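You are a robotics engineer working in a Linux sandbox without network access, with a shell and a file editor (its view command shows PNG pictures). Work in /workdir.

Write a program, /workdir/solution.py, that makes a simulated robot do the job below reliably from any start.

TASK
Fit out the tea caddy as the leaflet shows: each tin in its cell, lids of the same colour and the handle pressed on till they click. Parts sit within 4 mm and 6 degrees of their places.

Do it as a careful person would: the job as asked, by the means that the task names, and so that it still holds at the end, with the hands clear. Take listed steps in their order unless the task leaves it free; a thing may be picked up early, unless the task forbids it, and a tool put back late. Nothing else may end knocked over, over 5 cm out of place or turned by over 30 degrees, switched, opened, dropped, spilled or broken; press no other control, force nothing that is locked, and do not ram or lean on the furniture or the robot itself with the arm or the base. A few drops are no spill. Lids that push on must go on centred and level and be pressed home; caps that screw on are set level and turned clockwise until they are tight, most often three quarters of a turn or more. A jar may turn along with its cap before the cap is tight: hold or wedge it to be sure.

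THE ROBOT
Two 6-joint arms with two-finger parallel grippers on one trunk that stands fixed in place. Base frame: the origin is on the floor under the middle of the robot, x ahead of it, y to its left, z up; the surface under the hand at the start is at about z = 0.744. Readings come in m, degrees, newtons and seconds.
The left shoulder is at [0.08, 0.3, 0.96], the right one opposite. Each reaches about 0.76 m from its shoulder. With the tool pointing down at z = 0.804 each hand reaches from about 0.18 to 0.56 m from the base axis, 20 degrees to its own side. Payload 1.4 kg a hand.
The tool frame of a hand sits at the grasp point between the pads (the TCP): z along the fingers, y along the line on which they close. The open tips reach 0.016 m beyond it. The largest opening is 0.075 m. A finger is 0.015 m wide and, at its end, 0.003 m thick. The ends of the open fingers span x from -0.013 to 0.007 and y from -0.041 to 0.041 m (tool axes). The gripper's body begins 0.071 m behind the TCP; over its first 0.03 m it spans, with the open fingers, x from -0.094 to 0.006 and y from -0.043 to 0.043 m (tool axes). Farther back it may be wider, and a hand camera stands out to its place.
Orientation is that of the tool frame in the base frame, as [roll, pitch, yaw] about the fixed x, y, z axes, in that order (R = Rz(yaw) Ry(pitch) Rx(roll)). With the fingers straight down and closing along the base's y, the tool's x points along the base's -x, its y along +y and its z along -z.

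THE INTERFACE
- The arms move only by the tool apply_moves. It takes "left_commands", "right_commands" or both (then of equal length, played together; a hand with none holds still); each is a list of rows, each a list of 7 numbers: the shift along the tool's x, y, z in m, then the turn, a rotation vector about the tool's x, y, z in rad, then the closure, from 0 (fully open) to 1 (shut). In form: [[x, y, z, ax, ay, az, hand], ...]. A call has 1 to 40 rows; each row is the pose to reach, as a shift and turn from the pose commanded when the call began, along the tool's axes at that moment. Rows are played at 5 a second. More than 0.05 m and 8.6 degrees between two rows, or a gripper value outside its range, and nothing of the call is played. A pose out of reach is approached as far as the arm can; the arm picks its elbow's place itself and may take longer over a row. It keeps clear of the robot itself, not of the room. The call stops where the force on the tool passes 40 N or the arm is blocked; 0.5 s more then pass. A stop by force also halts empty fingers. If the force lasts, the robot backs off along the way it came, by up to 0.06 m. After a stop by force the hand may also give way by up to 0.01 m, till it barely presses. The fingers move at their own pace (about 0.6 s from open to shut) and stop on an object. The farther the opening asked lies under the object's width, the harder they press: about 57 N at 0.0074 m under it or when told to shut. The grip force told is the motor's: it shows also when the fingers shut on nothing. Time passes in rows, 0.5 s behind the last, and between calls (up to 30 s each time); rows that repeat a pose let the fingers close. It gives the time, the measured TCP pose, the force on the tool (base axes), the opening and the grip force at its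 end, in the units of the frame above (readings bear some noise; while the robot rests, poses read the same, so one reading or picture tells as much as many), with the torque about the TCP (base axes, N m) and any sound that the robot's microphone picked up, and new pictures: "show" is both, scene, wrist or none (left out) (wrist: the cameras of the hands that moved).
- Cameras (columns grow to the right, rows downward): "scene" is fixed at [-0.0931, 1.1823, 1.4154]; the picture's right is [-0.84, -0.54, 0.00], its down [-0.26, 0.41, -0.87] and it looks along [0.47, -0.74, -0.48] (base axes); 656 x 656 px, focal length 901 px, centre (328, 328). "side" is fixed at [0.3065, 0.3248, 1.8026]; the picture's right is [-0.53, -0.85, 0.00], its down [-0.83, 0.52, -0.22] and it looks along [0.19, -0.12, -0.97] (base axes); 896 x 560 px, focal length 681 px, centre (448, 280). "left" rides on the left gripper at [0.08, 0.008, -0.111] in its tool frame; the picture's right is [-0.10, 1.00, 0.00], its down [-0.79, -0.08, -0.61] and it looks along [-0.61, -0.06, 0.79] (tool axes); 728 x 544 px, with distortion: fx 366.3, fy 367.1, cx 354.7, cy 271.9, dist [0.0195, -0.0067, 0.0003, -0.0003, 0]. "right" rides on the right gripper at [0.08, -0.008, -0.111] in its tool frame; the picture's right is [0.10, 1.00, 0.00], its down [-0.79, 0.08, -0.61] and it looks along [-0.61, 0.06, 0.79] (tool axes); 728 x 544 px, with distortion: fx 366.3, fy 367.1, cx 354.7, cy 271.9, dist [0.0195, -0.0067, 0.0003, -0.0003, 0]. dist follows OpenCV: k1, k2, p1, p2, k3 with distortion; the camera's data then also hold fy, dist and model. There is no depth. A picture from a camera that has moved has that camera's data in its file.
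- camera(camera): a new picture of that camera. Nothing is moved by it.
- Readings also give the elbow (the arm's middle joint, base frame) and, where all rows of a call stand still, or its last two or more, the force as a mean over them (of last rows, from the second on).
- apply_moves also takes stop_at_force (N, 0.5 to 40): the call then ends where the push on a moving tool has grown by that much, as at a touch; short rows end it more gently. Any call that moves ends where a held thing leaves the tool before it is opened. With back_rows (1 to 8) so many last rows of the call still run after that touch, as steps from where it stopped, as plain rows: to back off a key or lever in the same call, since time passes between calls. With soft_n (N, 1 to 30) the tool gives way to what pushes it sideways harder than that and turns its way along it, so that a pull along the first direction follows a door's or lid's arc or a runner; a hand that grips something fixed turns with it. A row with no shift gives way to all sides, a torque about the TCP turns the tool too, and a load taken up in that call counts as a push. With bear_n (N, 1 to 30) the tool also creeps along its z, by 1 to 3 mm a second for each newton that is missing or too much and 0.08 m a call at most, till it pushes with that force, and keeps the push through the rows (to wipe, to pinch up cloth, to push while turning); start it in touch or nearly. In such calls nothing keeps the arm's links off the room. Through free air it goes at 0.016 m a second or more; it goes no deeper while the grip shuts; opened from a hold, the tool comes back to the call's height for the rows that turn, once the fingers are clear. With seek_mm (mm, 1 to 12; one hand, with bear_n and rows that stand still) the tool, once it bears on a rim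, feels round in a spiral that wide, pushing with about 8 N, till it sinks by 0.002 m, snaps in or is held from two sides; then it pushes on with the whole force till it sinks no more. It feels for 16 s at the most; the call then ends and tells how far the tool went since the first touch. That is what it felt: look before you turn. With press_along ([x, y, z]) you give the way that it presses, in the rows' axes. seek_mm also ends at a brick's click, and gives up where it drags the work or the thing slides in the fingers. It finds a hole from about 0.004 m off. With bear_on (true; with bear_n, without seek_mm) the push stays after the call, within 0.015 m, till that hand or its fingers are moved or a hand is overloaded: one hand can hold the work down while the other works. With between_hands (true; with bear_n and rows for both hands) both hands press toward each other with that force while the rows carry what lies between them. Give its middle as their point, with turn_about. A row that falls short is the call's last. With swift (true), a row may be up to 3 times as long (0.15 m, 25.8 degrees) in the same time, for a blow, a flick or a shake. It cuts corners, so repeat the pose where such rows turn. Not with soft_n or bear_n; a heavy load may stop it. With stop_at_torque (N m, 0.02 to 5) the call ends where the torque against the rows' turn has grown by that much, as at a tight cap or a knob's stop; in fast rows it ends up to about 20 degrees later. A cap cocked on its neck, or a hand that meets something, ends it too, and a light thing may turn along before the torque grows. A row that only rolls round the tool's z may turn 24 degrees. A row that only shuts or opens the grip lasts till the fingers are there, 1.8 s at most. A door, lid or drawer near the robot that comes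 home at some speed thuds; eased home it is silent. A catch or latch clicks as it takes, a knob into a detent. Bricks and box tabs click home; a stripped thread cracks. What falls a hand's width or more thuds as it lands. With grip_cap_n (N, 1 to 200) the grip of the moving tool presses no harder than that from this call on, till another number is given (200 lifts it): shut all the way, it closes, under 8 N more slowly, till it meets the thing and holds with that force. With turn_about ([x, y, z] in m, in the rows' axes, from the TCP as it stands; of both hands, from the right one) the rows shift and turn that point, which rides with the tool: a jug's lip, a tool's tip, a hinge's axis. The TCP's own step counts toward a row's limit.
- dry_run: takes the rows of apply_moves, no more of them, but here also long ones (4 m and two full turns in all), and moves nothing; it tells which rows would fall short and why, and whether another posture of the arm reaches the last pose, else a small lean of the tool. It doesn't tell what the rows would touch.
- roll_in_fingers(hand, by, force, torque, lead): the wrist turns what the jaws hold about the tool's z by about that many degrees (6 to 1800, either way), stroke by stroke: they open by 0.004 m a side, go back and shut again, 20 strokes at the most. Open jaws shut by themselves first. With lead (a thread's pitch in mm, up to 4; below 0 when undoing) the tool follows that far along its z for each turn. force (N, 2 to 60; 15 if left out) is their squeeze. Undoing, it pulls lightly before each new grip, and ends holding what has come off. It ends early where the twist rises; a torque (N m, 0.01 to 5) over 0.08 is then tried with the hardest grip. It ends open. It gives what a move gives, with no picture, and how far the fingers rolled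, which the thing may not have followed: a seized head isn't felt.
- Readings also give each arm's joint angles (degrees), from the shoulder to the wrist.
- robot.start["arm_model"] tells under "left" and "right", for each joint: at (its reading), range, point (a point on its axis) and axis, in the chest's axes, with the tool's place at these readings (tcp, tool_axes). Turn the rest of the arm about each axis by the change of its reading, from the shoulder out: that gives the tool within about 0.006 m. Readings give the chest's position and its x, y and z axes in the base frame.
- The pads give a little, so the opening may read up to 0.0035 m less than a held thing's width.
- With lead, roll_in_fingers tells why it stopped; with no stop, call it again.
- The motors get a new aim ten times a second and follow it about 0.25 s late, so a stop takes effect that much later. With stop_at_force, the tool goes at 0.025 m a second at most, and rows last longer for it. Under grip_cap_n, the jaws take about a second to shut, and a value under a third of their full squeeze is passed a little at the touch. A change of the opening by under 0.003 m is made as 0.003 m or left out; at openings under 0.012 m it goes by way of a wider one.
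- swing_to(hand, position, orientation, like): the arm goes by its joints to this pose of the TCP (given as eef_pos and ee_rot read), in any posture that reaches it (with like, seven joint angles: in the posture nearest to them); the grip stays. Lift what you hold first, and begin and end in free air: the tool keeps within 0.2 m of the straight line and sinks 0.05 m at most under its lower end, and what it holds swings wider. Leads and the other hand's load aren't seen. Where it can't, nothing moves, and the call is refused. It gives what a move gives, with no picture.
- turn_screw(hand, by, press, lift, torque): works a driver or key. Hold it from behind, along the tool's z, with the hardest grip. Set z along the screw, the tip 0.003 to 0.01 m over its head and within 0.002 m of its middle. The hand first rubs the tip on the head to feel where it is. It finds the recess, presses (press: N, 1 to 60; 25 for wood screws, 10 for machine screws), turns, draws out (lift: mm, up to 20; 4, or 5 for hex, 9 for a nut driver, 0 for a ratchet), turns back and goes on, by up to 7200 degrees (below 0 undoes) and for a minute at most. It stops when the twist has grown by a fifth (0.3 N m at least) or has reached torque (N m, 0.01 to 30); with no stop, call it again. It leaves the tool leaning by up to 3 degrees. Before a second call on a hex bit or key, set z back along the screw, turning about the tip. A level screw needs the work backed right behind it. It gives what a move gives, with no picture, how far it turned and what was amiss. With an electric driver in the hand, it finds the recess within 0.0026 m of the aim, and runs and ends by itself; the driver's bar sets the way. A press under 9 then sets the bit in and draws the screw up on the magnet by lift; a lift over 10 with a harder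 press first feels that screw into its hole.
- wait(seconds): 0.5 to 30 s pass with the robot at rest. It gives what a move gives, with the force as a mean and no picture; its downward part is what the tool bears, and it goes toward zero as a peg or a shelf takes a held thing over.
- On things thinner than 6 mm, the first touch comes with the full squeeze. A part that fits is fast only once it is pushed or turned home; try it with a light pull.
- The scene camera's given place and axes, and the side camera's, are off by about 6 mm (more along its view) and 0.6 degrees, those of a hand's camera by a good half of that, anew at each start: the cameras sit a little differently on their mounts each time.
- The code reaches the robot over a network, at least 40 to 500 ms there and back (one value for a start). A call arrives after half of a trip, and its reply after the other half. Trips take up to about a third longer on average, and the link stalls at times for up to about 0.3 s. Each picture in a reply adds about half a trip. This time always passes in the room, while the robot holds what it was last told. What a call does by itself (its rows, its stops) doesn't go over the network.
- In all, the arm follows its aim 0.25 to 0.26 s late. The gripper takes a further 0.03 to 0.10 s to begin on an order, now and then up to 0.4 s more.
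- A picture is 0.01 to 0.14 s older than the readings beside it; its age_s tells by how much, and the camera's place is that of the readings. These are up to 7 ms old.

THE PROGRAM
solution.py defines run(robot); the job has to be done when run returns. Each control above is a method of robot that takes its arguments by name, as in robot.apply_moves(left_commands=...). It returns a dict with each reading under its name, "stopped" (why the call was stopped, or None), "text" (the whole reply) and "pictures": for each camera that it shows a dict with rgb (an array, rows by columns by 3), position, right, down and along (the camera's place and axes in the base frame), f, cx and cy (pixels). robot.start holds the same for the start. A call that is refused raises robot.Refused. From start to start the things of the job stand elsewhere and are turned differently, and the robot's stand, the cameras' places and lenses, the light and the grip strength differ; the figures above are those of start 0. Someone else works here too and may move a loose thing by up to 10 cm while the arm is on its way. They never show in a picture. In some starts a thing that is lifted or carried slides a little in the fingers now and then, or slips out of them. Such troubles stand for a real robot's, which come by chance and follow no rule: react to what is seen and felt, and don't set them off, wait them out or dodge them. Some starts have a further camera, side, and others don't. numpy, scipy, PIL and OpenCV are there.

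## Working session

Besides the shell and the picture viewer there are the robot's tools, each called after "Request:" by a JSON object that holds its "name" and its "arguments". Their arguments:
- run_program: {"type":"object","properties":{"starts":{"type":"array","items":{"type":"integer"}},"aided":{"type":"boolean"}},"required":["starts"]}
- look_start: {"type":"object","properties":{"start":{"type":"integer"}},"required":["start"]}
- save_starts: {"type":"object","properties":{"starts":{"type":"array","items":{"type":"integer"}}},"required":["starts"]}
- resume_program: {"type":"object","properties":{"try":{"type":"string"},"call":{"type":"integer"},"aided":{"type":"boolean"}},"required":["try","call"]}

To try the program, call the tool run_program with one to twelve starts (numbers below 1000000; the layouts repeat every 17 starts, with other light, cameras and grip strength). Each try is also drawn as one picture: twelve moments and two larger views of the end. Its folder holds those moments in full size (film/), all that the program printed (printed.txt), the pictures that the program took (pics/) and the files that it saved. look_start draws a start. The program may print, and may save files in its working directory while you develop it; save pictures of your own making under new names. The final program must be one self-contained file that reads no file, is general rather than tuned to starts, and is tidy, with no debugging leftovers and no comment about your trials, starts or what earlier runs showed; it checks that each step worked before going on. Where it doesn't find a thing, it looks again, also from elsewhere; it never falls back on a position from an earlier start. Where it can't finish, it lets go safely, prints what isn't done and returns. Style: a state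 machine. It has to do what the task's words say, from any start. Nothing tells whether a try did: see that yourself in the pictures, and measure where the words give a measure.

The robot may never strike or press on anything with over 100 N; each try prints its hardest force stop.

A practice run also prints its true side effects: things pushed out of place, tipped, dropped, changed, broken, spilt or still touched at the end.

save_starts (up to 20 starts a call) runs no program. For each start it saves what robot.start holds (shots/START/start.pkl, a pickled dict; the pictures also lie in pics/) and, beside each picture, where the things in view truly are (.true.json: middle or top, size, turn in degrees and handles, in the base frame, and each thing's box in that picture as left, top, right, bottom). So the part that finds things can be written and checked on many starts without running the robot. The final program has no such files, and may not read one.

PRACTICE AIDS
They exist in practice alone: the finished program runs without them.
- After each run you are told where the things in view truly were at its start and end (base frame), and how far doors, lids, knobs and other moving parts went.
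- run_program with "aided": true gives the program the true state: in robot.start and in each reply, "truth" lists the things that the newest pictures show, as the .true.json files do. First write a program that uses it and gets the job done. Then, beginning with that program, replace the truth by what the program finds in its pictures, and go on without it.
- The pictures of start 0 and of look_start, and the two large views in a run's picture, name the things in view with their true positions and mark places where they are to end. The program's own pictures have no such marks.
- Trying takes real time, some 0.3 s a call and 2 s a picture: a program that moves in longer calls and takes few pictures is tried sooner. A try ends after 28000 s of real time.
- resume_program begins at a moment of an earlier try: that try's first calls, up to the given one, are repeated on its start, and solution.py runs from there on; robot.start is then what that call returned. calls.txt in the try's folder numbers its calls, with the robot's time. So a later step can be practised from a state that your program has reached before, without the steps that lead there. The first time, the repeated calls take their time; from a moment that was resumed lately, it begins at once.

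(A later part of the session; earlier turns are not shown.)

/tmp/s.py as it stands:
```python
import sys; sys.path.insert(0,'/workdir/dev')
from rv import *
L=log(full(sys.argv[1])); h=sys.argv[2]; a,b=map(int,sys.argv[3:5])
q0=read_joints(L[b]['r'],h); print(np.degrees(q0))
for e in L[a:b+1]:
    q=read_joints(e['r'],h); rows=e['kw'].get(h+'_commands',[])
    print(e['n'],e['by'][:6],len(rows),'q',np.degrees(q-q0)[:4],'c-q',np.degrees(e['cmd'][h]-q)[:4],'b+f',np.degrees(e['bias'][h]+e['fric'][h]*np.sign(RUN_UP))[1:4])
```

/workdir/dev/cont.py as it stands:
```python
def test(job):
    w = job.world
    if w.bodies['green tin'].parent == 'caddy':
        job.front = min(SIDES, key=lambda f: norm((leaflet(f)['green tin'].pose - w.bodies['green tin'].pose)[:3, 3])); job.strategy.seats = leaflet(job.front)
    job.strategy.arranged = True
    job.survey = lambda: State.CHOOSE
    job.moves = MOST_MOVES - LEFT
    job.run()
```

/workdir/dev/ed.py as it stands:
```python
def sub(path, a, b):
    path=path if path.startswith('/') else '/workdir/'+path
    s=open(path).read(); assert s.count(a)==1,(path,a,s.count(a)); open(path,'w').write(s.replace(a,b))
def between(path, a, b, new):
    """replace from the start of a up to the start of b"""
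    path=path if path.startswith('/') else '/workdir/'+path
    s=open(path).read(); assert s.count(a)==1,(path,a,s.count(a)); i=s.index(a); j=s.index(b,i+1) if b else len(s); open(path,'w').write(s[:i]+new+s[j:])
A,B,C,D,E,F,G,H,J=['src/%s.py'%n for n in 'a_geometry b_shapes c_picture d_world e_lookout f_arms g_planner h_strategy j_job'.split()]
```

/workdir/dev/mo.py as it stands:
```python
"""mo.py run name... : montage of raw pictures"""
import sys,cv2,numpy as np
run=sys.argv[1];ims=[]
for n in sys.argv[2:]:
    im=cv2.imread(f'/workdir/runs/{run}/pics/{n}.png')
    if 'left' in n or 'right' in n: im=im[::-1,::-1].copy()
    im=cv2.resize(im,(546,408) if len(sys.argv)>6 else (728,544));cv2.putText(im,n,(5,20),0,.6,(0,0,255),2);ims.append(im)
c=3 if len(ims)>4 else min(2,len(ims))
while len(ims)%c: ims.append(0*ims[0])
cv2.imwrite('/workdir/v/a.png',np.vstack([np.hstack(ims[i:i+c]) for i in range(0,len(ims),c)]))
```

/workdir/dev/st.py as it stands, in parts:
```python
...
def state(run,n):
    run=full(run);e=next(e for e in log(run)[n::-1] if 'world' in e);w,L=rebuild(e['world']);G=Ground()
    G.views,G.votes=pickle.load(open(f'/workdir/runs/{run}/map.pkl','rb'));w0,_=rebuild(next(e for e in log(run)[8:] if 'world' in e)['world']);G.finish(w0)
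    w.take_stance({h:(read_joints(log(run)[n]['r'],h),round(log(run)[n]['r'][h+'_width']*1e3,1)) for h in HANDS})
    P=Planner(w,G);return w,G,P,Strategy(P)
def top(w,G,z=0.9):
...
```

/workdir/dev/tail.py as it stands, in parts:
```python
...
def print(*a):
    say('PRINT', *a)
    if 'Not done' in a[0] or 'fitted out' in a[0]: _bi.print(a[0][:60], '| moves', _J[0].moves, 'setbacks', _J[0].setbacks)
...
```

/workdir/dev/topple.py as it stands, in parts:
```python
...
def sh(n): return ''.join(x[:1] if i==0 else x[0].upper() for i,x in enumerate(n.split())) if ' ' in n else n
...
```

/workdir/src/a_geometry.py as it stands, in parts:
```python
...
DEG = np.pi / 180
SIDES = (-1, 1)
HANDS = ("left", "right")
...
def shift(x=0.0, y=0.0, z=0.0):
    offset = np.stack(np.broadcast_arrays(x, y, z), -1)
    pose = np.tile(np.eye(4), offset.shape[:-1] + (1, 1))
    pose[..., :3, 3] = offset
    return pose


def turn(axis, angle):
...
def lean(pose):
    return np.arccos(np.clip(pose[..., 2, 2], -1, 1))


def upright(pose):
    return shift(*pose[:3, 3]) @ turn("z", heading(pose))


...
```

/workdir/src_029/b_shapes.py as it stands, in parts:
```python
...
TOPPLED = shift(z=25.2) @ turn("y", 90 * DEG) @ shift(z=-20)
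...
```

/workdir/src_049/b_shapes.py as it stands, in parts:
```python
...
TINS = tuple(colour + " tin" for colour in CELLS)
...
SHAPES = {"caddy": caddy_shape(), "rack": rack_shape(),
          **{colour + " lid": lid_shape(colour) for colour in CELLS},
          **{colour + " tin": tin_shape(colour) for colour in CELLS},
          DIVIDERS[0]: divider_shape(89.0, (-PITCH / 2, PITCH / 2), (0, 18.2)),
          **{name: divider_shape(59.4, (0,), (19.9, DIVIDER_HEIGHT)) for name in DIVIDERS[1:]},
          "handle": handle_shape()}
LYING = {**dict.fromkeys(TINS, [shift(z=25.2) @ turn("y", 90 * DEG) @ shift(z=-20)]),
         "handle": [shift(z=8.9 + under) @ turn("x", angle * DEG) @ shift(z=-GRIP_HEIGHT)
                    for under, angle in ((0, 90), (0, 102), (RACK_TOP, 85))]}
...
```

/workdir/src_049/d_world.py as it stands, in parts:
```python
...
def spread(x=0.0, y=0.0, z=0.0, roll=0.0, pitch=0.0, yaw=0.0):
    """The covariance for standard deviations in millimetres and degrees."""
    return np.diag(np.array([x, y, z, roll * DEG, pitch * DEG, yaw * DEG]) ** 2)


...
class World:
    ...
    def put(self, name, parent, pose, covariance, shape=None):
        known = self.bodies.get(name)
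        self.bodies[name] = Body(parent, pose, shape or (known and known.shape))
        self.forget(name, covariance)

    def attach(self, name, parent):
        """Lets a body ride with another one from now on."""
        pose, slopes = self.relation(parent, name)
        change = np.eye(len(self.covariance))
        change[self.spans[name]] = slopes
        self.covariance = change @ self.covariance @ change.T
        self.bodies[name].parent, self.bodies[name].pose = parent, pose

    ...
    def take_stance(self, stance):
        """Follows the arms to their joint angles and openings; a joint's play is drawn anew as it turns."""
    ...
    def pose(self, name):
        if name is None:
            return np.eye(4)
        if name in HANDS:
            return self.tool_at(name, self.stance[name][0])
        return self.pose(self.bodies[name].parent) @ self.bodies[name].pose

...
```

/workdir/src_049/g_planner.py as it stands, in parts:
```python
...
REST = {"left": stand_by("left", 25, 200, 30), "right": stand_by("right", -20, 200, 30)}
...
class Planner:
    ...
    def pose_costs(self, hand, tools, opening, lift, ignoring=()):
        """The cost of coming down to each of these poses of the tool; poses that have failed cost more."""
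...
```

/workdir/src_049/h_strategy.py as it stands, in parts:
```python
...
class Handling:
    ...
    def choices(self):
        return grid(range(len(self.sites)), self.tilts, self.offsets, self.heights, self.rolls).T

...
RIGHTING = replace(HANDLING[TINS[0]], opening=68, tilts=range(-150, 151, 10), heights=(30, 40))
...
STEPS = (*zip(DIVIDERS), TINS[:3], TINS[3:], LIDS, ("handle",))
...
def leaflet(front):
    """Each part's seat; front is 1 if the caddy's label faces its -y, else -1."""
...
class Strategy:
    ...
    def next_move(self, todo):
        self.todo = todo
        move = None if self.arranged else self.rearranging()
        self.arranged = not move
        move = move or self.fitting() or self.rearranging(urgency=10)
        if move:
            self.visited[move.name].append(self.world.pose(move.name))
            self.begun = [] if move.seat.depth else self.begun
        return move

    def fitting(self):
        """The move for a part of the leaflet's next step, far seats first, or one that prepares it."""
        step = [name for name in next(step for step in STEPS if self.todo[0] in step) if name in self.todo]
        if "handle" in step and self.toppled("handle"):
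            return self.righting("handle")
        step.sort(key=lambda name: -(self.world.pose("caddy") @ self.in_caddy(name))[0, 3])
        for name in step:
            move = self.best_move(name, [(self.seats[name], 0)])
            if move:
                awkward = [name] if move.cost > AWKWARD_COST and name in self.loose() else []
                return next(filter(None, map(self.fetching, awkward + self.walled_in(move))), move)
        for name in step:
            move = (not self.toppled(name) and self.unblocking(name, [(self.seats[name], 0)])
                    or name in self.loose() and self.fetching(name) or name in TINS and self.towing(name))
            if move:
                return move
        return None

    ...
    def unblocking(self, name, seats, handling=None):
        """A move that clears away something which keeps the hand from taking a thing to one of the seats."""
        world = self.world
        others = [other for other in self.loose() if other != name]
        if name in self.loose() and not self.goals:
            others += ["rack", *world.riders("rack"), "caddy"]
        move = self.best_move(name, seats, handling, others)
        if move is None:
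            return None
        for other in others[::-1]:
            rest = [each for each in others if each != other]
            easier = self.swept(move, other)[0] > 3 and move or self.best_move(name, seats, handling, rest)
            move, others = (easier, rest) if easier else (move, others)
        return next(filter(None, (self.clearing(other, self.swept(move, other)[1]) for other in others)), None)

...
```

View /workdir/v/a.png

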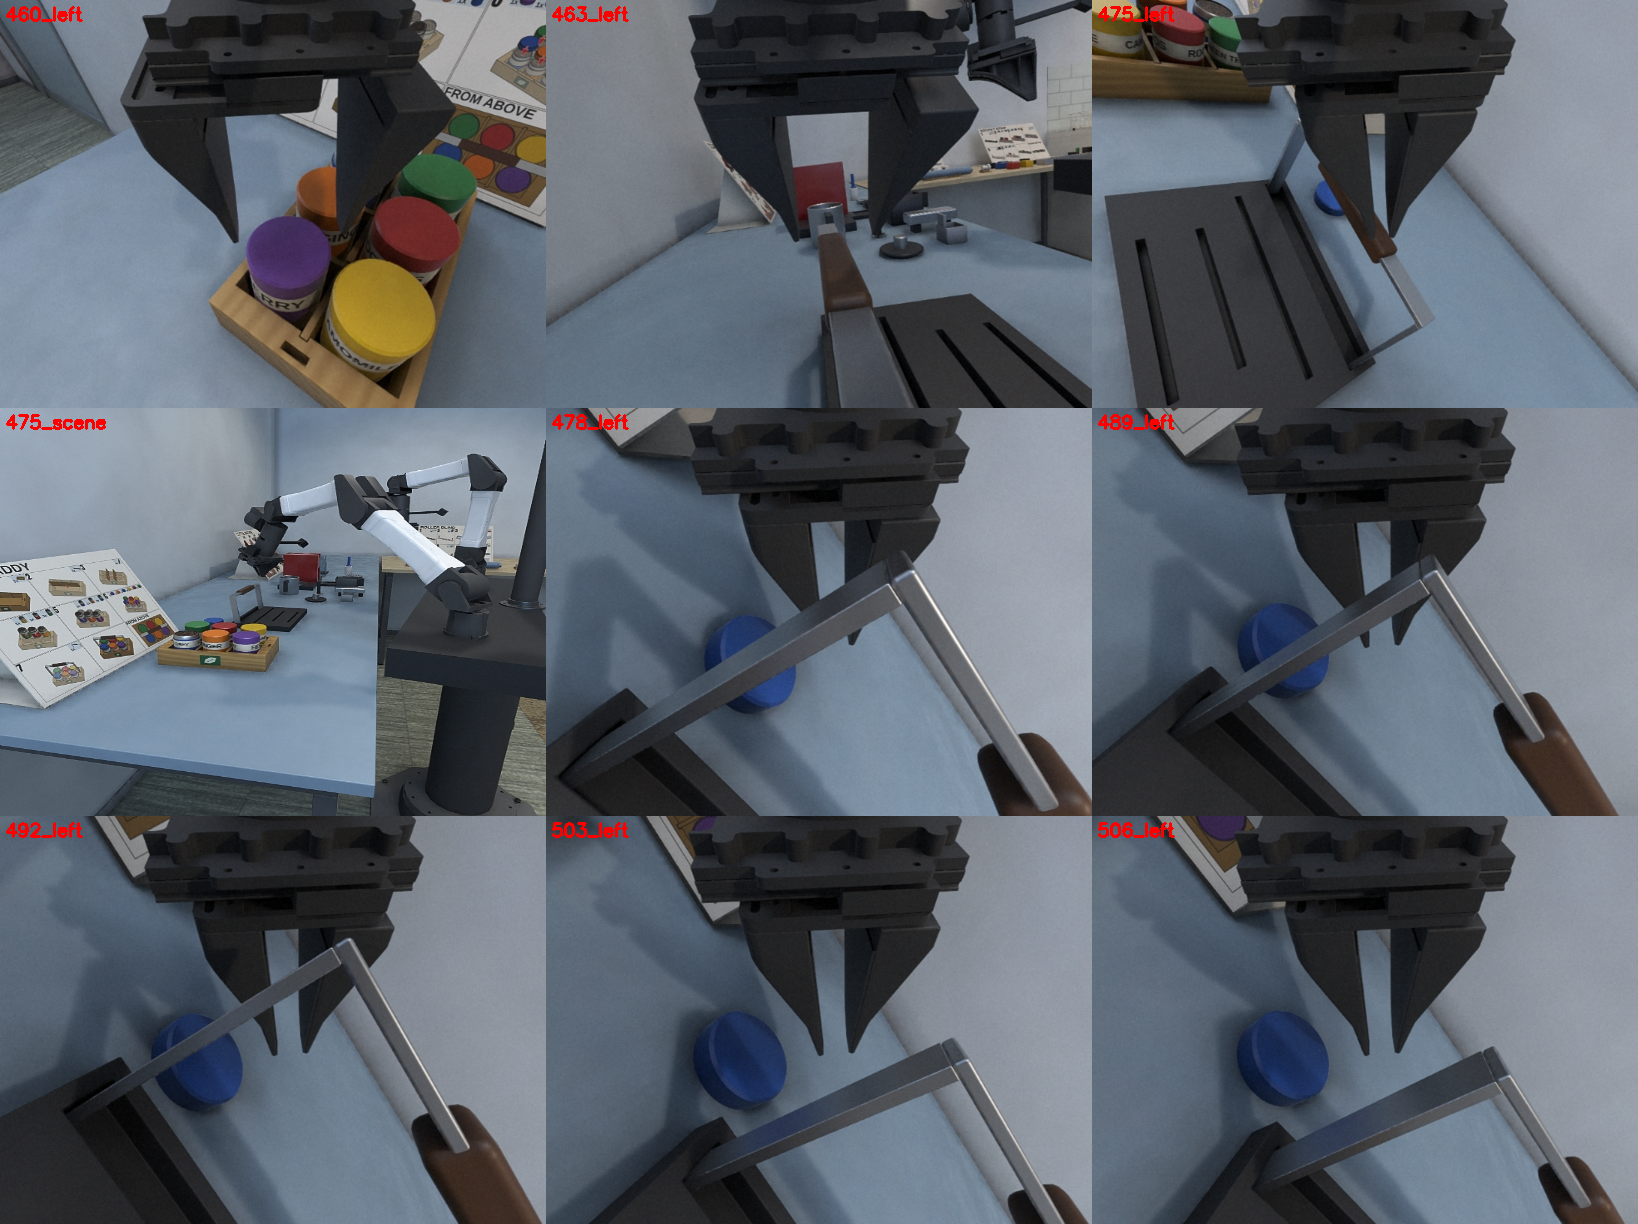

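```bash
cd /workdir/dev; export OMP_NUM_THREADS=1; cat > t.py <<'E'
from st import *
for parent in ('rack','table'):
  for ln in (-8,-4,0,4,8):
    w,G,P,S=state('50_1018',407)
    front=min(SIDES, key=lambda f: norm((leaflet(f)['green tin'].pose - w.bodies['green tin'].pose)[:3, 3]));S.seats=leaflet(front)
    w.put('blue lid','blue tin',S.seats['blue lid'].pose,spread())
    S.arranged=True
    w.bodies['handle'].pose=upright(w.bodies['handle'].pose)@turn('x',ln*DEG);w.attach('handle',parent)
    m=S.next_move(['handle']);print(parent,ln,w.pose('handle')[:3,2],m and (m.name,m.hand,m.seat.parent,round(m.cost,1)))
E
python t.py; cd ..; sed -n 1,201p src/b_shapes.py | grep -n -i -E "handle|rack|GRIP_H|LYING" 
```

```text
rack -8 [0.14 0.02 0.99] ('rack', 'left', 'table', np.float64(2.9))
rack -4 [0.07 0.01 1.  ] ('handle', 'left', 'caddy', np.float64(3.0))
rack 0 [0. 0. 1.] ('handle', 'left', 'caddy', np.float64(1.9))
rack 4 [-0.07 -0.01  1.  ] ('handle', 'left', 'caddy', np.float64(1.5))
rack 8 [-0.14 -0.02  0.99] ('handle', 'left', 'caddy', np.float64(1.2))
table -8 [0.14 0.02 0.99] None
table -4 [0.07 0.01 1.  ] None
table 0 [0. 0. 1.] ('handle', 'left', 'caddy', np.float64(2.1))
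table 4 [-0.07 -0.01  1.  ] ('handle', 'left', 'caddy', np.float64(1.5))
table 8 [-0.14 -0.02  0.99] ('handle', 'left', 'caddy', np.float64(1.1))
90:RACK_TOP, RACK_FLOOR = 17.8, 5.0
91:DIVIDER_HEIGHT, TIN_HEIGHT, LID_HEIGHT, GRIP_HEIGHT = 38.0, 71.1, 14.0, 101.2
112:def rack_shape():
113:    plate = box(108.1, (-95.9, 56.2), (0, RACK_TOP))
114:    paint = {"wood": grid(range(-54, 55, 18), (-80, -40, 0), [RACK_FLOOR + DIVIDER_HEIGHT]),
115:             "dark": np.vstack([grid((-100, -80, 80, 100), range(-88, -20, 20), [RACK_TOP]),
116:                                grid(range(-60, 61, 30), [-90], [RACK_TOP])])}
117:    return Shape([plate], wires(plate) + wires(box(102, (31.3, 49.2), (RACK_TOP, RACK_TOP))), paint=paint)
133:def handle_shape():
134:    legs = [box((side * 96.7, side * 100.7), 8, (0, GRIP_HEIGHT + 2)) for side in SIDES]
135:    bar, grip = (box(x, y, (GRIP_HEIGHT - z, GRIP_HEIGHT + z)) for x, y, z in ((100.7, 8, 2), (49.3, 8.9, 6.4)))
137:                 paint={"brown": np.vstack([grid(range(-44, 45, 11), (-8.9, 8.9), [GRIP_HEIGHT]),
138:                                            grid(range(-44, 45, 11), [0], [GRIP_HEIGHT + 6.4])])})
191:RACKED = dict(zip((*DIVIDERS, "handle"), (0, -40, -80, 40)))
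192:SHAPES = {"caddy": caddy_shape(), "rack": rack_shape(),
197:          "handle": handle_shape()}
198:LYING = {**dict.fromkeys(TINS, [shift(z=25.2) @ turn("y", 90 * DEG) @ shift(z=-20)]),
199:         "handle": [shift(z=8.9 + under) @ turn("x", angle * DEG) @ shift(z=-GRIP_HEIGHT)
200:                    for under, angle in ((0, 90), (0, 102), (RACK_TOP, 85))]}
```

```bash
cd /workdir; sed -n 1,204p src/a_geometry.py
```

```text
"""Fit out a tea caddy: three dividers, six tins, their lids and the handle, in the leaflet's order.

Lookout finds the things in the pictures by colour and fits their edges. World, a Kalman filter,
keeps their poses and learns the arms' and cameras' errors from the same fits. Strategy picks the
next move, Planner finds free postures and paths for it, and Arms drives the soft joints. Job, at
the end of the file, is the state machine that carries out and checks each move:

    SURVEY > CHOOSE > REACH > GRIP > LIFT > CARRY > ENTER > LOWER > PRESS > RELEASE > CHECK > CHOOSE ... > FINISH

SLIDE brings the caddy, the rack or a far lid nearer, TOW pulls a far tin nearer with the handle,
and SEARCH looks for what hasn't been seen. A setback leads to RECOVER, and from there to RETRY with
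the part in hand, or to RETRIEVE without it.

Lengths are in millimetres, angles in radians unless named otherwise, poses are 4 x 4 matrices.
"""
from contextlib import suppress
from copy import deepcopy
from dataclasses import dataclass, replace
from enum import Enum
from functools import cached_property
from itertools import chain, islice, product

import cv2
import numpy as np
from numpy.linalg import inv, norm, solve
from scipy.spatial import ConvexHull, KDTree
from scipy.spatial.transform import Rotation

DEG = np.pi / 180
SIDES = (-1, 1)
HANDS = ("left", "right")
FIXED_CAMERAS = ("side", "scene")
OTHER = {"left": "right", "right": "left"}
RANDOM = np.random.default_rng(0)


# ---------------------------------------------------------------- geometry

def shift(x=0.0, y=0.0, z=0.0):
    offset = np.stack(np.broadcast_arrays(x, y, z), -1)
    pose = np.tile(np.eye(4), offset.shape[:-1] + (1, 1))
    pose[..., :3, 3] = offset
    return pose


def turn(axis, angle):
    i, j = {"x": (1, 2), "y": (2, 0), "z": (0, 1)}[axis]
    pose = np.tile(np.eye(4), np.shape(angle) + (1, 1))
    pose[..., i, i] = pose[..., j, j] = np.cos(angle)
    pose[..., j, i] = np.sin(angle)
    pose[..., i, j] = -np.sin(angle)
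    return pose


def to_pose(vector):
    """The pose for a shift followed by a rotation vector."""
    vector = np.array(vector, float)
    pose = shift(*vector[..., :3].T)
    pose[..., :3, :3] = Rotation.from_rotvec(vector[..., 3:]).as_matrix()
    return pose


def to_vector(pose):
    return np.concatenate([pose[..., :3, 3], Rotation.from_matrix(pose[..., :3, :3]).as_rotvec()], -1)


def part_way(start, end, share):
    return start @ to_pose(share * to_vector(inv(start) @ end))


def rotate(pose, vectors):
    return vectors @ np.swapaxes(pose[..., :3, :3], -1, -2)


def carry(pose, points):
    return rotate(pose, np.asarray(points, float)) + pose[..., None, :3, 3]


def adjoint(pose):
    """Takes a small motion from a pose's own axes to those of its parent."""
    matrix = np.zeros((6, 6))
    matrix[:3, :3] = matrix[3:, 3:] = pose[:3, :3]
    matrix[:3, 3:] = np.cross(pose[:3, 3], pose[:3, :3].T).T
    return matrix


def unit(vectors):
    return vectors / (norm(vectors, axis=-1, keepdims=True) + 1e-12)


def heading(pose):
    return np.arctan2(pose[1, 0], pose[0, 0])


def lean(pose):
    return np.arccos(np.clip(pose[..., 2, 2], -1, 1))


def upright(pose):
    return shift(*pose[:3, 3]) @ turn("z", heading(pose))


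def alike(first, second, millimetres, degrees):
    changes = norm((first - second)[..., :3, :], axis=-2)
    return (changes[..., 3] < millimetres) & (changes[..., :3].max(-1) < degrees * DEG)


def grid(*axes):
    return np.stack(np.meshgrid(*axes, indexing="ij"), -1).reshape(-1, len(axes)).astype(float)


# ---------------------------------------------------------------- the arms' kinematics

SHOULDER = {"left": np.array([60.0, 300.0, 960.0]), "right": np.array([60.0, -300.0, 960.0])}
UPPER_ARM, FOREARM, FOREARM_BEND = 264.0, np.hypot(245, 60), np.arctan2(245, 60)
JOINTS = (((0, 0, 0), "z", 1), ((20, 0, 0), "y", 1), ((0, 0, UPPER_ARM), "y", 1),
          ((245, 0, 60), "y", 1), ((74, 0, 0), "z", -1), ((0, 0, 0), "x", 1))
FLANGE = shift(166.3, 0, -44) @ turn("y", 90 * DEG)
LOWEST = np.array([-120, -80, -72, -85, -85, -114]) * DEG
HIGHEST = np.array([120, 112, 80, 85, 85, 114]) * DEG
SWING, LIFT, PLANE, ALL = (np.isin(range(6), joints) for joints in (0, 1, (1, 2, 3), range(6)))


def links(hand, joints):
    """The poses of the six joints and of the tool."""
    pose, poses = shift(*SHOULDER[hand]), []
    for k, (offset, axis, sign) in enumerate(JOINTS):
        pose = pose @ shift(*offset) @ turn(axis, sign * joints[..., k])
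        poses.append(pose)
    return poses + [pose @ FLANGE]


def forward(hand, joints):
    return links(hand, joints)[-1]


def jacobian(hand, joints):
    """The tool's motion, in its own axes, for each joint's turn."""
    *poses, tool = links(hand, joints)
    return np.array([sign * adjoint(inv(tool) @ pose)[:, 3 + "xyz".index(axis)]
                     for pose, (_, axis, sign) in zip(poses, JOINTS)]).T


def torques(hand, joints, point, force):
    """What the joints have to give for a force at a point of the tool."""
    *poses, tool = links(hand, joints)
    place = carry(tool, [point])[..., 0, :]
    return np.stack([sign * (np.cross(place - pose[..., :3, 3], force) * pose[..., :3, "xyz".index(axis)]).sum(-1)
                     for pose, (_, axis, sign) in zip(poses, JOINTS)], -1)


def bend(out, up):
    """Shoulder and elbow angles that put the wrist so far out and up from the shoulder, or as far as it gets."""
    cosine = (out ** 2 + up ** 2 - UPPER_ARM ** 2 - FOREARM ** 2) / (2 * UPPER_ARM * FOREARM)
    elbow = np.arccos(np.clip(cosine, -1, np.cos(LOWEST[2] + FOREARM_BEND)))
    inner = np.arctan2(FOREARM * np.sin(elbow), UPPER_ARM + FOREARM * np.cos(elbow))
    return np.arctan2(out, up) - inner, elbow - FOREARM_BEND


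def inverse(hand, tool):
    wrist = shift(*-SHOULDER[hand]) @ tool @ inv(FLANGE)
    swing = np.arctan2(wrist[..., 1, 3], wrist[..., 0, 3])
    wrist = turn("z", -swing) @ wrist
    yaw = -np.arcsin(np.clip(wrist[..., 1, 0], -1, 1))
    pitch = np.arctan2(-wrist[..., 2, 0], wrist[..., 0, 0])
    rest = turn("z", yaw) @ turn("y", -pitch) @ wrist
    roll = np.arctan2(rest[..., 2, 1], rest[..., 1, 1])
    shoulder, elbow = bend(wrist[..., 0, 3] - 20 - 74 * np.cos(pitch), wrist[..., 2, 3] + 74 * np.sin(pitch))
    return np.stack([swing, shoulder, elbow, pitch - shoulder - elbow, yaw, roll], -1)


def leeway(joints):
    """How far the joints are from their nearest limit."""
    return np.minimum(joints - LOWEST, HIGHEST - joints).min(-1)


def raised(joints, height):
    """The posture with the hand lifted, and drawn in as far as the reach demands."""
    upper, fore = joints[1], joints[1] + joints[2] + FOREARM_BEND
    out = UPPER_ARM * np.sin(upper) + FOREARM * np.sin(fore)
    up = UPPER_ARM * np.cos(upper) + FOREARM * np.cos(fore)
    reach = max(np.hypot(out, up), 505)
    up = min(up + height, 480)
    shoulder, elbow = bend(min(out, np.sqrt(reach ** 2 - up ** 2)), up)
    lifted = np.r_[joints[0], shoulder, elbow, joints[1:4].sum() - shoulder - elbow, joints[4:]]
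    return np.clip(lifted, np.minimum(LOWEST, joints), np.maximum(HIGHEST, joints))


def read_tool(reply, hand):
    tool = shift(*np.array(reply[hand + "_eef_pos"]) * 1000)
    tool[:3, :3] = Rotation.from_euler("xyz", reply[hand + "_ee_rot"], degrees=True).as_matrix()
    return tool


def read_joints(reply, hand):
    """Joint angles, with the elbow up, that agree best with the rounded readings of both joints and tool."""
    joints = (np.array(reply[hand + "_joint angles"])[[0, 1, 3, 4, 5, 6]] - [0, 0, 90, 0, 90, 0]) * DEG
    if hand == "left":
        joints *= [-1, 1, 1, 1, -1, -1]
    scale = np.repeat([1, 1 / DEG], 3)
    error = to_vector(inv(forward(hand, joints)) @ read_tool(reply, hand)) * scale
    slopes = jacobian(hand, joints) * scale[:, None] * DEG
    joints += solve(slopes.T @ slopes + np.eye(6), slopes.T @ error) * DEG
    return joints if joints[2] > LOWEST[2] else inverse(hand, forward(hand, joints))
```

```bash
cd /workdir; ls runs/049_start1019/pics | grep png | sed 's/_left.png/l/; s/_right.png/r/; s/_scene.png/s/; s/_side.png/t/' | tr '\n' ' ' | cut -c330-700
```

```text
 157l 162l 164l 166l 168l 170l 173l 178l 178r 181l 190l 196l 199l 201l 204l 206l 208l 213l 213r 217l 223l 227l 229l 231l 233l 235l 241l 241r 244l 255l 255r 255s 258l 265l 271l 273l 275l 277l 282l 282r 287r 298l 298r 298s 301l 310l 312l 312r 312s 316l 318l 320l 322l 324l 329l 329r 334l 344l 348l 350l 356l 356r 360r 367r 371r 373r 379l 379r 383r 391r 394r 396r 399r 405l 
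```

```bash
cd /workdir; cat src/f_arms.py
```

```text
# ---------------------------------------------------------------- moving the arms

FRICTION, FRICTION_PER_LEVER = np.array([[0.41, 0.1, 0.5, 0.72, 0.95, 0.76], [0, 1.35, 0.8, 2.5, 0, 0]]) * DEG
STIFFNESS = np.array([80, 80, 80, 10, 10, 10]) * 1000.0
WIDE_OPEN = 75.0
ROW_SHIFT, ROW_TURN, ROWS = 42.0, 7.5 * DEG, 40
LEAST_TURN, OVERRUN = 0.02 * DEG, np.array([2.5, 2.5, 0, 2.5, 2.5, 2.5]) * DEG
LEAST_STEP, RUN_UP = np.array([[0.08, 0.3, 0.6, 0.3, 0.3, 0.3], [0.7, 2, -1, 1, 1.2, 1.2]]) * DEG
ERROR_WEIGHTS = np.array([1, 1, 1, 30, 30, 60])
CORRECTING = np.array([PLANE, SWING, PLANE, ALL, PLANE, ALL])
NO_EFFORT = np.zeros((2, 3))
BRACED_WRIST = np.array([1, 1, 0, -0.6, -0.6, -0.6])


class Setback(Exception):
    """A step didn't go as planned."""


class OutOfReach(Setback):
    pass


def between(*postures):
    """A dense path through the postures."""
    legs = [np.linspace(a, b, 2 + int(np.abs(b - a).max() / (1.5 * DEG)))[1:] for a, b in zip(postures, postures[1:])]
    return np.vstack([postures[0], *legs])


def row_lengths(hand, path):
    """Each step's length, as a share of the longest row."""
    tools = forward(hand, path)
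    steps = to_vector(inv(tools[:-1]) @ tools[1:])
    return np.max([norm(steps[:, :3], axis=1) / ROW_SHIFT, norm(steps[:, 3:], axis=1) / ROW_TURN,
                   np.abs(np.diff(path, axis=0)).max(1) / (1.5 * ROW_TURN)], 0) + 1e-9


def paced(hand, path, speed):
    """Rows along a dense path that start and end gently."""
    along = np.r_[0, np.cumsum(row_lengths(hand, path))] / speed
    count = int(along[-1]) + 3
    pace = np.minimum(np.minimum(np.arange(1, count + 1), np.arange(count, 0, -1)), 3)
    return np.array([np.interp(np.cumsum(pace) / pace.sum() * along[-1], along, angles) for angles in path.T]).T


def ramp(hand, start, end):
    """As few rows as lead from one command to another."""
    return np.linspace(start, end, 2 + int(row_lengths(hand, np.array([start, end]))[0]))[1:]


class Arms:
    """Drives the soft joints, leading each by as much as its friction and its work hold it back."""

    def __init__(self, robot):
        self.robot, self.reply = robot, robot.start
        self.world = World(self.read_stance())
        self.command = {hand: self.joints(hand) for hand in HANDS}
        self.closure = dict.fromkeys(HANDS, 0.0)
        self.bias = {hand: np.zeros(6) for hand in HANDS}
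        self.extra_friction = {hand: np.zeros(6) for hand in HANDS}
        self.clicks = 0

    def read_stance(self):
        return {hand: (read_joints(self.reply, hand), round(self.reply[hand + "_width"] * 1000, 1)) for hand in HANDS}

    def joints(self, hand):
        return self.world.stance[hand][0]

    def opening(self, hand):
        return self.world.stance[hand][1]

    def note(self, reply):
        self.reply = reply
        self.clicks += reply["text"].count("snap") + reply["text"].count("click")
        self.world.take_stance(self.read_stance())

    def play(self, commands, hold=0, **options):
        """Sends rows of commanded joint angles and holds the last."""
        count = max(map(len, commands.values())) + hold
        for first in range(0, count, ROWS):
            rows, ends = {}, {}
            for hand, path in commands.items():
                part = np.array(path)[np.minimum(np.arange(first, min(first + ROWS, count)), len(path) - 1)]
                part = np.clip(part, LOWEST - OVERRUN, HIGHEST + OVERRUN)
                steps = to_vector(inv(forward(hand, self.command[hand])) @ forward(hand, part))
                closures = np.full(len(steps), self.closure[hand])
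                rows[hand + "_commands"] = np.c_[steps[:, :3] / 1000, steps[:, 3:], closures].tolist()
                ends[hand] = part[-1]
            self.note(self.robot.apply_moves(**rows, **options))
            self.command.update(ends)
            stop = self.reply["stopped"]
            if stop or "out of reach" in self.reply["text"]:
                for hand in commands:
                    self.regain(hand)
                raise Setback(stop) if stop else OutOfReach("the arm fell short")

    def regain(self, hand):
        """Commands the pose that the hand has got to, so that the next rows count from a known one."""
        self.command[hand], like = self.joints(hand), list(self.reply[hand + "_joint angles"])
        like[3] = max(like[3], 30)
        with suppress(self.robot.Refused):
            self.note(self.robot.swing_to(hand=hand, position=list(self.reply[hand + "_eef_pos"]),
                                          orientation=list(self.reply[hand + "_ee_rot"]), like=like))

    def pictures(self, hands, show):
        at_ease = {hand: self.led(hand, self.joints(hand), 0) for hand in hands}
        self.play({hand: ramp(hand, self.command[hand], at_ease[hand]) for hand in hands}, show=show)
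        taken = self.reply["pictures"]
        return [Picture(name, taken[name]) for name in (*hands, *FIXED_CAMERAS) if name in taken]

    def strain(self, hand, joints, effort):
        """How far the joints give under an effort: a point of the tool and the force that it exerts."""
        return torques(hand, joints + self.world.joint_error(hand, joints), *effort) / STIFFNESS

    def led(self, hand, joints, side, effort=NO_EFFORT):
        """The command that brings each joint to its angle, turning to the given side."""
        friction = FRICTION + self.extra_friction[hand] + FRICTION_PER_LEVER * np.abs(World.levers(hand, joints))
        return joints + self.bias[hand] + side * friction + self.strain(hand, joints, effort)

    def follow(self, paths, speed=1.0, learning=0.0, effort=NO_EFFORT):
        """Moves along dense paths of joint readings; in free air, the lag that is left tunes the lead."""
        commands, sides, slacks = {}, {}, dict(self.world.slack)
        for hand, path in paths.items():
            side = [np.zeros(6)]
            for step in np.diff(path, axis=0):
                side.append(np.clip(side[-1] + step / LEAST_TURN, -1, 1))
                slacks[hand] = np.clip(slacks[hand] - step, -BACKLASH, BACKLASH)
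            led = self.led(hand, path, np.array([side[1], *side[1:]]), effort)
            commands[hand] = np.vstack([ramp(hand, self.command[hand], led[0]), paced(hand, led, speed)])
            sides[hand] = np.trunc(side[-1])
        self.play(commands, hold=1)
        for hand, path in paths.items():
            turned_back = np.ptp(path, axis=0) > np.abs(path[-1] - path[0]) + BACKLASH
            self.world.slack[hand] = np.where(turned_back, slacks[hand], self.world.slack[hand])
            lag = learning / 2 * np.clip(path[-1] - self.joints(hand), -0.6 * DEG, 0.6 * DEG)
            self.bias[hand] = np.clip(self.bias[hand] + lag * np.abs(sides[hand]), -DEG, DEG)
            self.extra_friction[hand] = np.clip(self.extra_friction[hand] + lag * sides[hand], -0.7 * DEG, 0.7 * DEG)

    def slopes(self, hand):
        """How each joint's turn moves the load, or else the tool: outward, sideways, up, and about those axes."""
        joints = self.joints(hand)
        place = self.world.pose((self.world.riders(hand) + [hand])[0])[:3, 3]
        frame = inv(shift(*place) @ turn("z", joints[0])) @ self.world.pose(hand)
        return ERROR_WEIGHTS[:, None] * adjoint(frame) @ jacobian(hand, joints)

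    def shared_out(self, hand, steps, moving):
        """The steps of the moving joints alone that do most nearly the same."""
        slopes = self.slopes(hand)
        extra = steps * ~moving @ (np.linalg.pinv(slopes * moving) @ slopes).T
        return (steps + extra / max(1, np.abs(extra).max() / (2 * DEG))) * moving

    def joints_for(self, hand, tools):
        joints = self.world.joints_for(hand, tools)
        if leeway(joints).min() < min(-2.5 * DEG, leeway(self.joints(hand)) - DEG):
            raise OutOfReach("a joint is at its limit")
        return joints

    def go(self, hand, tool, speed=0.3, **options):
        """Goes straight to a pose. A joint whose step would be lost in its friction stands still."""
        start, joints = self.world.pose(hand), self.joints(hand)
        motion = to_vector(inv(start) @ tool)
        shares = np.linspace(0, 1, 2 + int(norm(motion[:3]) / 6))[:, None]
        path = self.joints_for(hand, start @ to_pose(shares * motion))
        steps = self.shared_out(hand, path - path[0], np.abs(path - path[0]).max(0) > LEAST_STEP)
        self.follow({hand: joints + steps + shares * self.lost_motion(hand, steps[-1] - steps[-2])}, speed, **options)

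    def lost_motion(self, hand, step):
        """How far the readings turn, on such a step, before the joints follow."""
        return (step != 0) * self.world.slack[hand] + np.sign(step) * BACKLASH

    def rise(self, hand, height):
        try:
            self.go(hand, shift(z=height) @ self.world.pose(hand), 0.25, learning=0.5 * (height > 15))
        except OutOfReach:
            self.dip(hand, -height)

    def dip(self, hand, depth):
        """Lowers the hand with the shoulder alone, which adds no error of the other joints."""
        joints = self.joints(hand)
        self.follow({hand: between(joints, joints - LIFT * depth / self.slopes(hand)[2, 1])}, 0.1)

    def settle(self, hand, tool, tolerance, above=0.0):
        """Gets to a pose in free air, or to where a dip leads to it, and tells whether that took a move.

        The joints that are off back away and come in again, always from the same side, so that they lag alike.
        """
        for attempt in range(9):
            joints, slopes = self.joints(hand), self.slopes(hand)
            step = self.joints_for(hand, tool) - joints + LIFT * above / slopes[2, 1]
            error = slopes @ step
            error -= slopes[:, 1] / slopes[2, 1] * np.clip(error[2], -above / 3, above / 3)
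            moving = CORRECTING[np.abs(error) > tolerance * (1 + attempt / 8)].any(0)
            if not moving.any():
                break
            goal = joints + self.shared_out(hand, step, moving) + self.lost_motion(hand, moving * RUN_UP)
            self.follow({hand: between(joints, goal - moving * RUN_UP, goal)}, 0.2, 1 / min(1.4 + attempt, 3.5))
        return attempt > 0

    def push(self, hand, point, *forces, drive=1):
        """Exerts one force after the other with a point of the tool; the drive is the share of friction made up for."""
        rows, joints = [self.command[hand]], self.joints(hand)
        for force in forces:
            side = drive * np.clip(self.strain(hand, joints, (point, force)) / (0.5 * DEG), -1, 1)
            rows += list(ramp(hand, rows[-1], self.led(hand, joints, side, (point, force))))
        self.play({hand: rows[1:]}, hold=2)

    def relax(self, hand):
        self.push(hand, *NO_EFFORT)

    def set_opening(self, hand, opening):
        """Takes effect with the hand's next rows."""
        self.closure[hand] = float(np.clip(1 - opening / WIDE_OPEN, 0, 1))

    def work_fingers(self, hand, opening):
        self.set_opening(hand, opening)
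        self.play({hand: [self.command[hand]]}, hold=3)
```

```bash
cd /workdir; python dev/mo.py 049_start1019 287_right 298_right 298_scene 301_left
```

```text
(no output)
```

View /workdir/v/a.png

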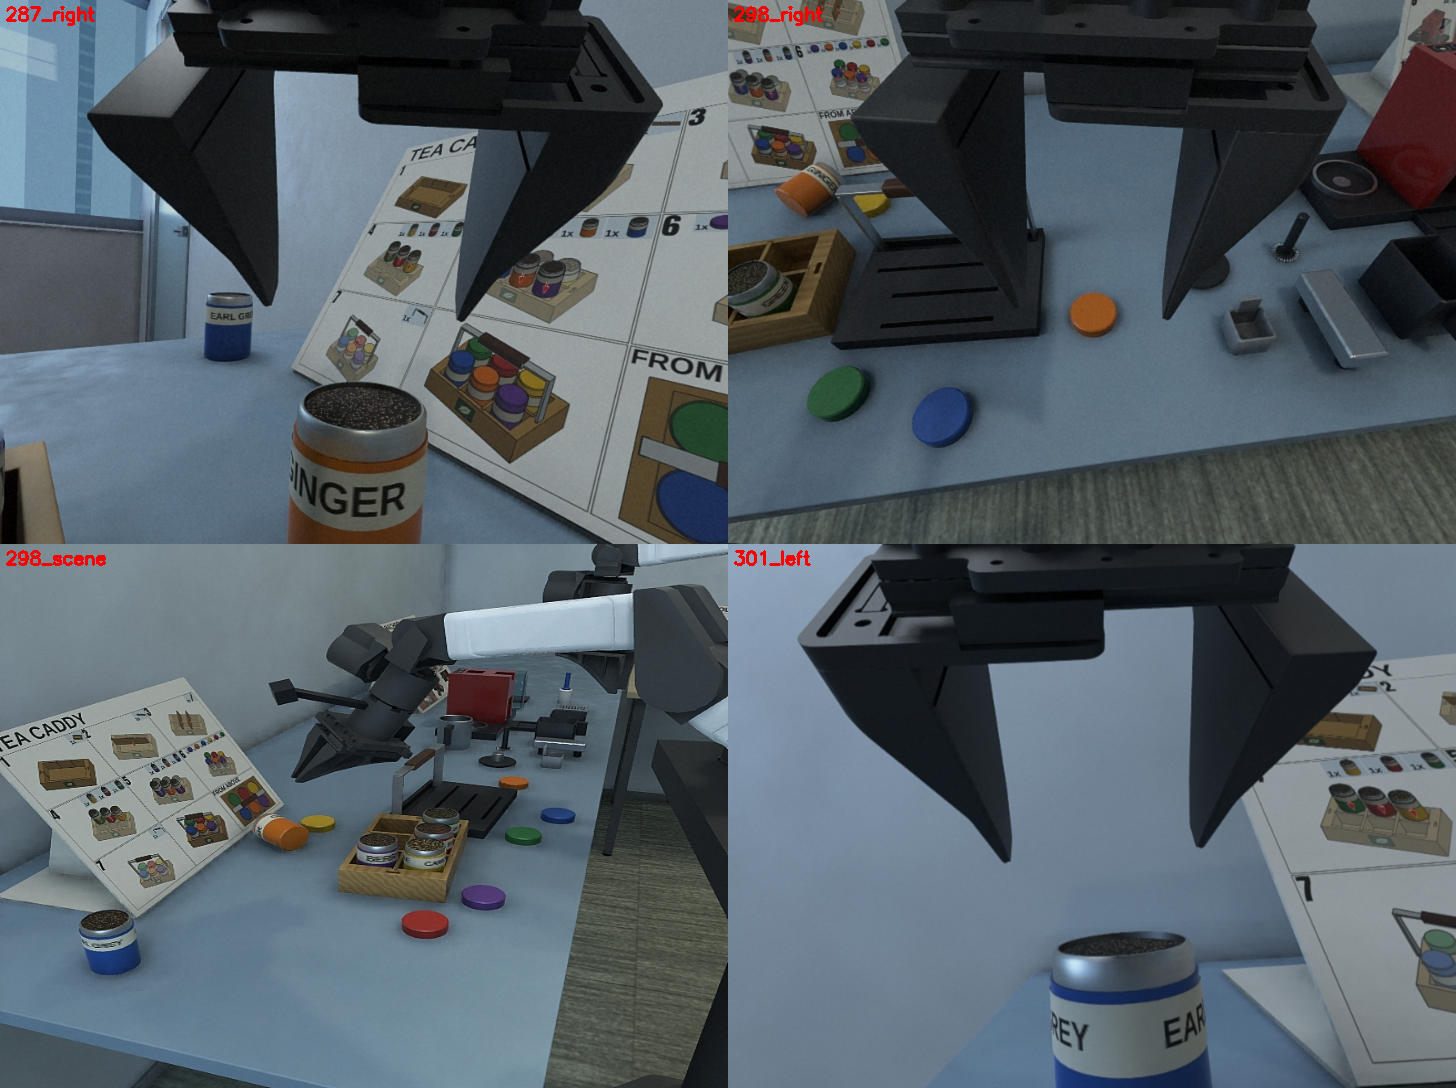

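```bash
cd /workdir; grep -E "MOVE|PRINT" runs/050_start1019/log.txt | cut -c1-130 | head -14; cat dev/topple.py
```

```text
[8 20] == MOVE long divider right -> caddy cost 6.0 tilt 40 from [ 511. -232.] to [531.  11.]
[51 113] == MOVE first short divider right -> caddy cost 2.3 tilt 30 from [ 463. -225.] to [531.  40.]
[99 220] == MOVE second short divider right -> caddy cost 2.1 tilt 20 from [ 423. -218.] to [525. -22.]
[136 304] == MOVE yellow tin left -> caddy cost 0.4 tilt 10 from [461. 269.] to [491.  63.]
[162 360] == MOVE green tin left -> caddy cost 1.0 tilt 32 from [635. 299.] to [491. -55.]
[165 366] == MOVE green tin left -> caddy cost 1.2 tilt 38 from [648. 210.] to [491. -55.]
[190 419] == MOVE red tin left -> caddy cost 0.7 tilt 26 from [442. 350.] to [490.   4.]
[213 465] == MOVE purple tin left -> caddy cost 3.1 tilt 56 from [720. 124.] to [549.  64.]
[238 518] == MOVE orange tin right -> caddy cost 3.7 tilt 50 from [663.  12.] to [549.   5.]
[267 580] == MOVE blue tin left -> caddy cost 4.8 tilt 62 from [760. 325.] to [549. -54.]
[298 654] == MOVE purple lid left -> purple tin cost 3.4 tilt 29 from [410.  98.] to [548.  66.]
[323 708] == MOVE orange lid right -> orange tin cost 3.6 tilt 29 from [ 393. -383.] to [549.   6.]
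[352 777] == MOVE blue lid right -> blue tin cost 3.3 tilt 24 from [ 320. -222.] to [549. -54.]
[375 825] == MOVE green lid right -> green tin cost 2.7 tilt 6 from [ 369. -121.] to [487. -52.]
"""toppled tins at random places along logged carries: does the strategy find a way?"""
import sys,time,re,glob; sys.path.insert(0,'/workdir/dev')
from st import *
def sh(n): return ''.join(x[:1] if i==0 else x[0].upper() for i,x in enumerate(n.split())) if ' ' in n else n
def cases():
    out=[]
    for d in sorted(glob.glob('/workdir/runs/02[89]_*')):
        for l in open(d+'/log.txt'):
            m=re.match(r'\[(\d+) .*== MOVE (\w+ tin) (\w+) -> caddy',l)
            if m: out.append((d.split('/')[-1].replace('_start','_').lstrip('0'),int(m[1]),m[2]))
    rng=np.random.default_rng(1); return [out[k]+(i,) for i,k in enumerate(rng.permutation(len(out)))]
def trial(c,show=False):
    run,n,name,seed=c;rng=np.random.default_rng(seed);t0=time.time()
    k=next(k for k in range(n+1,n+9) if 'world' in log(full(run))[k])
    w,G,P,S=state(run,k)
    if w.bodies[name].parent!='table' or run in('29_100','29_103'): return None
    w.take_stance({h:(REST[h],8) for h in HANDS})
    we,_=rebuild(next(e for e in log(full(run))[::-1] if 'world' in e)['world'])
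    t=next(t for t in TINS[::2] if we.bodies[t].parent=='caddy')
    if norm((we.bodies[t].pose-S.seats[t].pose)[:3,3])>20: S.seats=leaflet(-1)
    a,b=w.pose(name)[:2,3],(w.pose('caddy')@S.in_caddy(name))[:2,3]
    others=[o for o in w.riders('table') if o!=name]
    for _ in range(500):
        p=a+rng.uniform(0,0.7)*(b-a)+rng.normal(size=2)*30
        pose=shift(*p)@turn('z',rng.uniform(0,6.28))@TOPPLED
        pts=carry(w.pose('table')@pose,[(0,0,z) for z in (10,35,60)]);pts[:,2]-=20
        if w.clearance(pts,others,40).min()>25: break
    w.put(name,'table',pose,spread())
    if show: cv2.imwrite('/workdir/v/a.png',top(w,G))
    todo=[x for s in STEPS for x in s if w.bodies[x].parent in('table','rack')];out=[]
    while name in todo and len(out)<10:
        m=S.next_move(todo)
        if not m: break
        out.append('%s%s:%s(%.0f)'%(sh(m.name),'' if m.seat.parent!='table' else '~' if lean(m.seat.pose)>1 else '_',m.hand[0],m.cost))
        if m.seat.parent!='table': todo.remove(m.name)
        w.put(m.name,m.seat.parent,m.seat.pose,spread())
    h=min(HANDS,key=lambda h:norm(p-SHOULDER[h][:2]));v=p-SHOULDER[h][:2]
    return '%s %d %s@%d %s d%.0f a%.0f %.0fs: %s'%('FAIL' if name in todo else 'ok',seed,run,n,sh(name),norm(v),np.arccos(unit(v)@pose[:2,2])/DEG,time.time()-t0,' '.join(out))
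if __name__=='__main__':
    from multiprocessing import Pool
    C=cases()
    if sys.argv[1]=='one': print(trial(C[int(sys.argv[2])],True));sys.exit()
    C=C[:int(sys.argv[1])] if len(sys.argv)==2 else [C[int(a)] for a in sys.argv[1:]]
    with Pool(2) as p:
        for r in p.imap(trial,C):
            if r: print(r,flush=True)
```

```bash
cd /workdir/dev; export OMP_NUM_THREADS=1; cat > t.py <<'E'
from st import *
import json
w,G,P,S=state('50_1019',238)
front=min(SIDES, key=lambda f: norm((leaflet(f)['green tin'].pose - w.bodies['green tin'].pose)[:3, 3]));S.seats=leaflet(front)
w.take_stance({h:(REST[h],8) for h in HANDS})
S.arranged=True
for a in (-40,-20,0,20):
    w.put('orange tin','table',shift(699,-34)@turn('z',a*DEG)@shift(z=25.2)@turn('y',90*DEG)@shift(z=-35.5),spread())
    hd=RIGHTING
    for hand in HANDS:
      for ig in ((),set(SHAPES)):
        tk=P.pose_costs(hand,w.pose('orange tin')@hd.takes,hd.opening,hd.lift,ig).min(0)
        print(a,hand,len(ig),{int(t):round(float(tk[hd.choices[1]==t].min()),1) for t in hd.tilts if np.isfinite(tk[hd.choices[1]==t].min())})
cv2.imwrite('/workdir/v/a.png',top(w,G))
E
python t.py
```

```text
-40 left 0 {}
-40 left 18 {}
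-40 right 0 {}
-40 right 18 {}
-20 left 0 {}
-20 left 18 {}
-20 right 0 {}
-20 right 18 {140: 1.0}
0 left 0 {}
0 left 18 {}
0 right 0 {}
0 right 18 {140: 0.3}
20 left 0 {}
20 left 18 {}
20 right 0 {}
20 right 18 {140: 0.2}
```

```bash
cd /workdir/dev; export OMP_NUM_THREADS=1; ls ../runs/04[3-8]*/log.pkl | wc -l; python - <<'E'
from ed import *
sub('dev/topple.py',"runs/02[89]_*","runs/04[4-8]_*")
sub('dev/topple.py',"@TOPPLED","@LYING[name][0]")
sub('dev/topple.py',"    t=next(t for t in TINS[::2] if we.bodies[t].parent=='caddy')\n","    t=next((t for t in TINS[::2] if we.bodies[t].parent=='caddy'),None)\n    if not t: return None\n")
sub('dev/topple.py',"        for l in open(d+'/log.txt'):","        for l in open(d+'/log.txt') if glob.glob(d+'/map.pkl') else []:")
sub('dev/topple.py',"out=[]\n    while name","out=[];S.arranged=True\n    while name")
E
time timeout 560 python topple.py 100 > /tmp/top0.txt; grep -c ^ok /tmp/top0.txt; grep FAIL /tmp/top0.txt
```

```text
26
81
FAIL 21 48_177@212 rT d612 a48 5s: yT:r(1)
FAIL 28 48_236@198 yT d694 a3 5s: gL_:r(5) caddy_:r(0) handle:r(4)
FAIL 64 48_173@317 bT d451 a134 4s: 
real	3m9.423s
user	5m57.522s
sys	0m8.348s
```

```bash
cd /workdir/dev; export OMP_NUM_THREADS=1; cat > t.py <<'E'
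from st import *
from topple import sh
def go(a):
    w,G,P,S=state('50_1019',238)
    front=min(SIDES, key=lambda f: norm((leaflet(f)['green tin'].pose - w.bodies['green tin'].pose)[:3, 3]));S.seats=leaflet(front)
    w.take_stance({h:(REST[h],8) for h in HANDS})
    S.arranged=True;name='orange tin'
    w.put(name,'table',shift(699,-34)@turn('z',a*DEG)@shift(z=25.2)@turn('y',90*DEG)@shift(z=-35.5),spread())
    todo=[x for s in STEPS for x in s if w.bodies[x].parent in('table','rack')];out=[]
    while name in todo and len(out)<10:
        m=S.next_move(todo)
        if not m: break
        out.append('%s%s:%s(%.0f)'%(sh(m.name),'' if m.seat.parent!='table' else '~' if lean(m.seat.pose)>1 else '_',m.hand[0],m.cost))
        if m.seat.parent!='table': todo.remove(m.name)
        w.put(m.name,m.seat.parent,m.seat.pose,spread())
    return a,name not in todo,out
from multiprocessing import Pool
with Pool(2) as p:
    for r in p.imap(go,(-60,-40,-30,-20,-10,0,20,40)): print(r)
E
python t.py
```

```text
(-60, False, ['bT:l(4)'])
(-40, False, ['bT:l(4)'])
(-30, False, ['bT:l(4)'])
(-20, False, ['bT:l(4)'])
(-10, False, ['bT:l(4)'])
(0, False, ['bT:l(4)'])
(20, False, ['bT:l(4)'])
(40, False, ['bT:l(4)', 'gL_:r(4)', 'rack_:r(3)'])
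```

```bash
cd /workdir/dev; export OMP_NUM_THREADS=1; cat > t.py <<'E'
from st import *
a=0
w,G,P,S=state('50_1019',238)
front=min(SIDES, key=lambda f: norm((leaflet(f)['green tin'].pose - w.bodies['green tin'].pose)[:3, 3]));S.seats=leaflet(front)
w.take_stance({h:(REST[h],8) for h in HANDS})
S.arranged=True;name='orange tin'
w.put(name,'table',shift(699,-34)@turn('z',a*DEG)@shift(z=25.2)@turn('y',90*DEG)@shift(z=-35.5),spread())
w.put('blue tin','caddy',S.seats['blue tin'].pose,spread())
todo=[x for s in STEPS for x in s if w.bodies[x].parent in('table','rack')]
def wrap(n):
    f=getattr(S,n)
    def g(*a,**k):
        r=f(*a,**k);print(n,[x if isinstance(x,str) else len(x) if hasattr(x,'__len__') else '.' for x in a],'->',r and (r.name,r.hand,round(r.cost,1)));return r
    setattr(S,n,g)
for n in ('clearing','unblocking','rearranging','towards','righting'): wrap(n)
m=S.next_move(todo)
hd=RIGHTING
for o in SHAPES:
    if not np.isfinite(P.pose_costs('right',w.pose(name)@hd.takes,hd.opening,hd.lift,set(SHAPES)-{o})).any(): print('blocks',o)
cv2.imwrite('/workdir/v/a.png',top(w,G))
E
python t.py
```

```text
unblocking ['orange tin', 292, '.'] -> None
righting ['orange tin'] -> None
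towards [1] -> None
towards [1] -> None
towards [1] -> None
rearranging [] -> None
blocks blue tin
blocks second short divider
```

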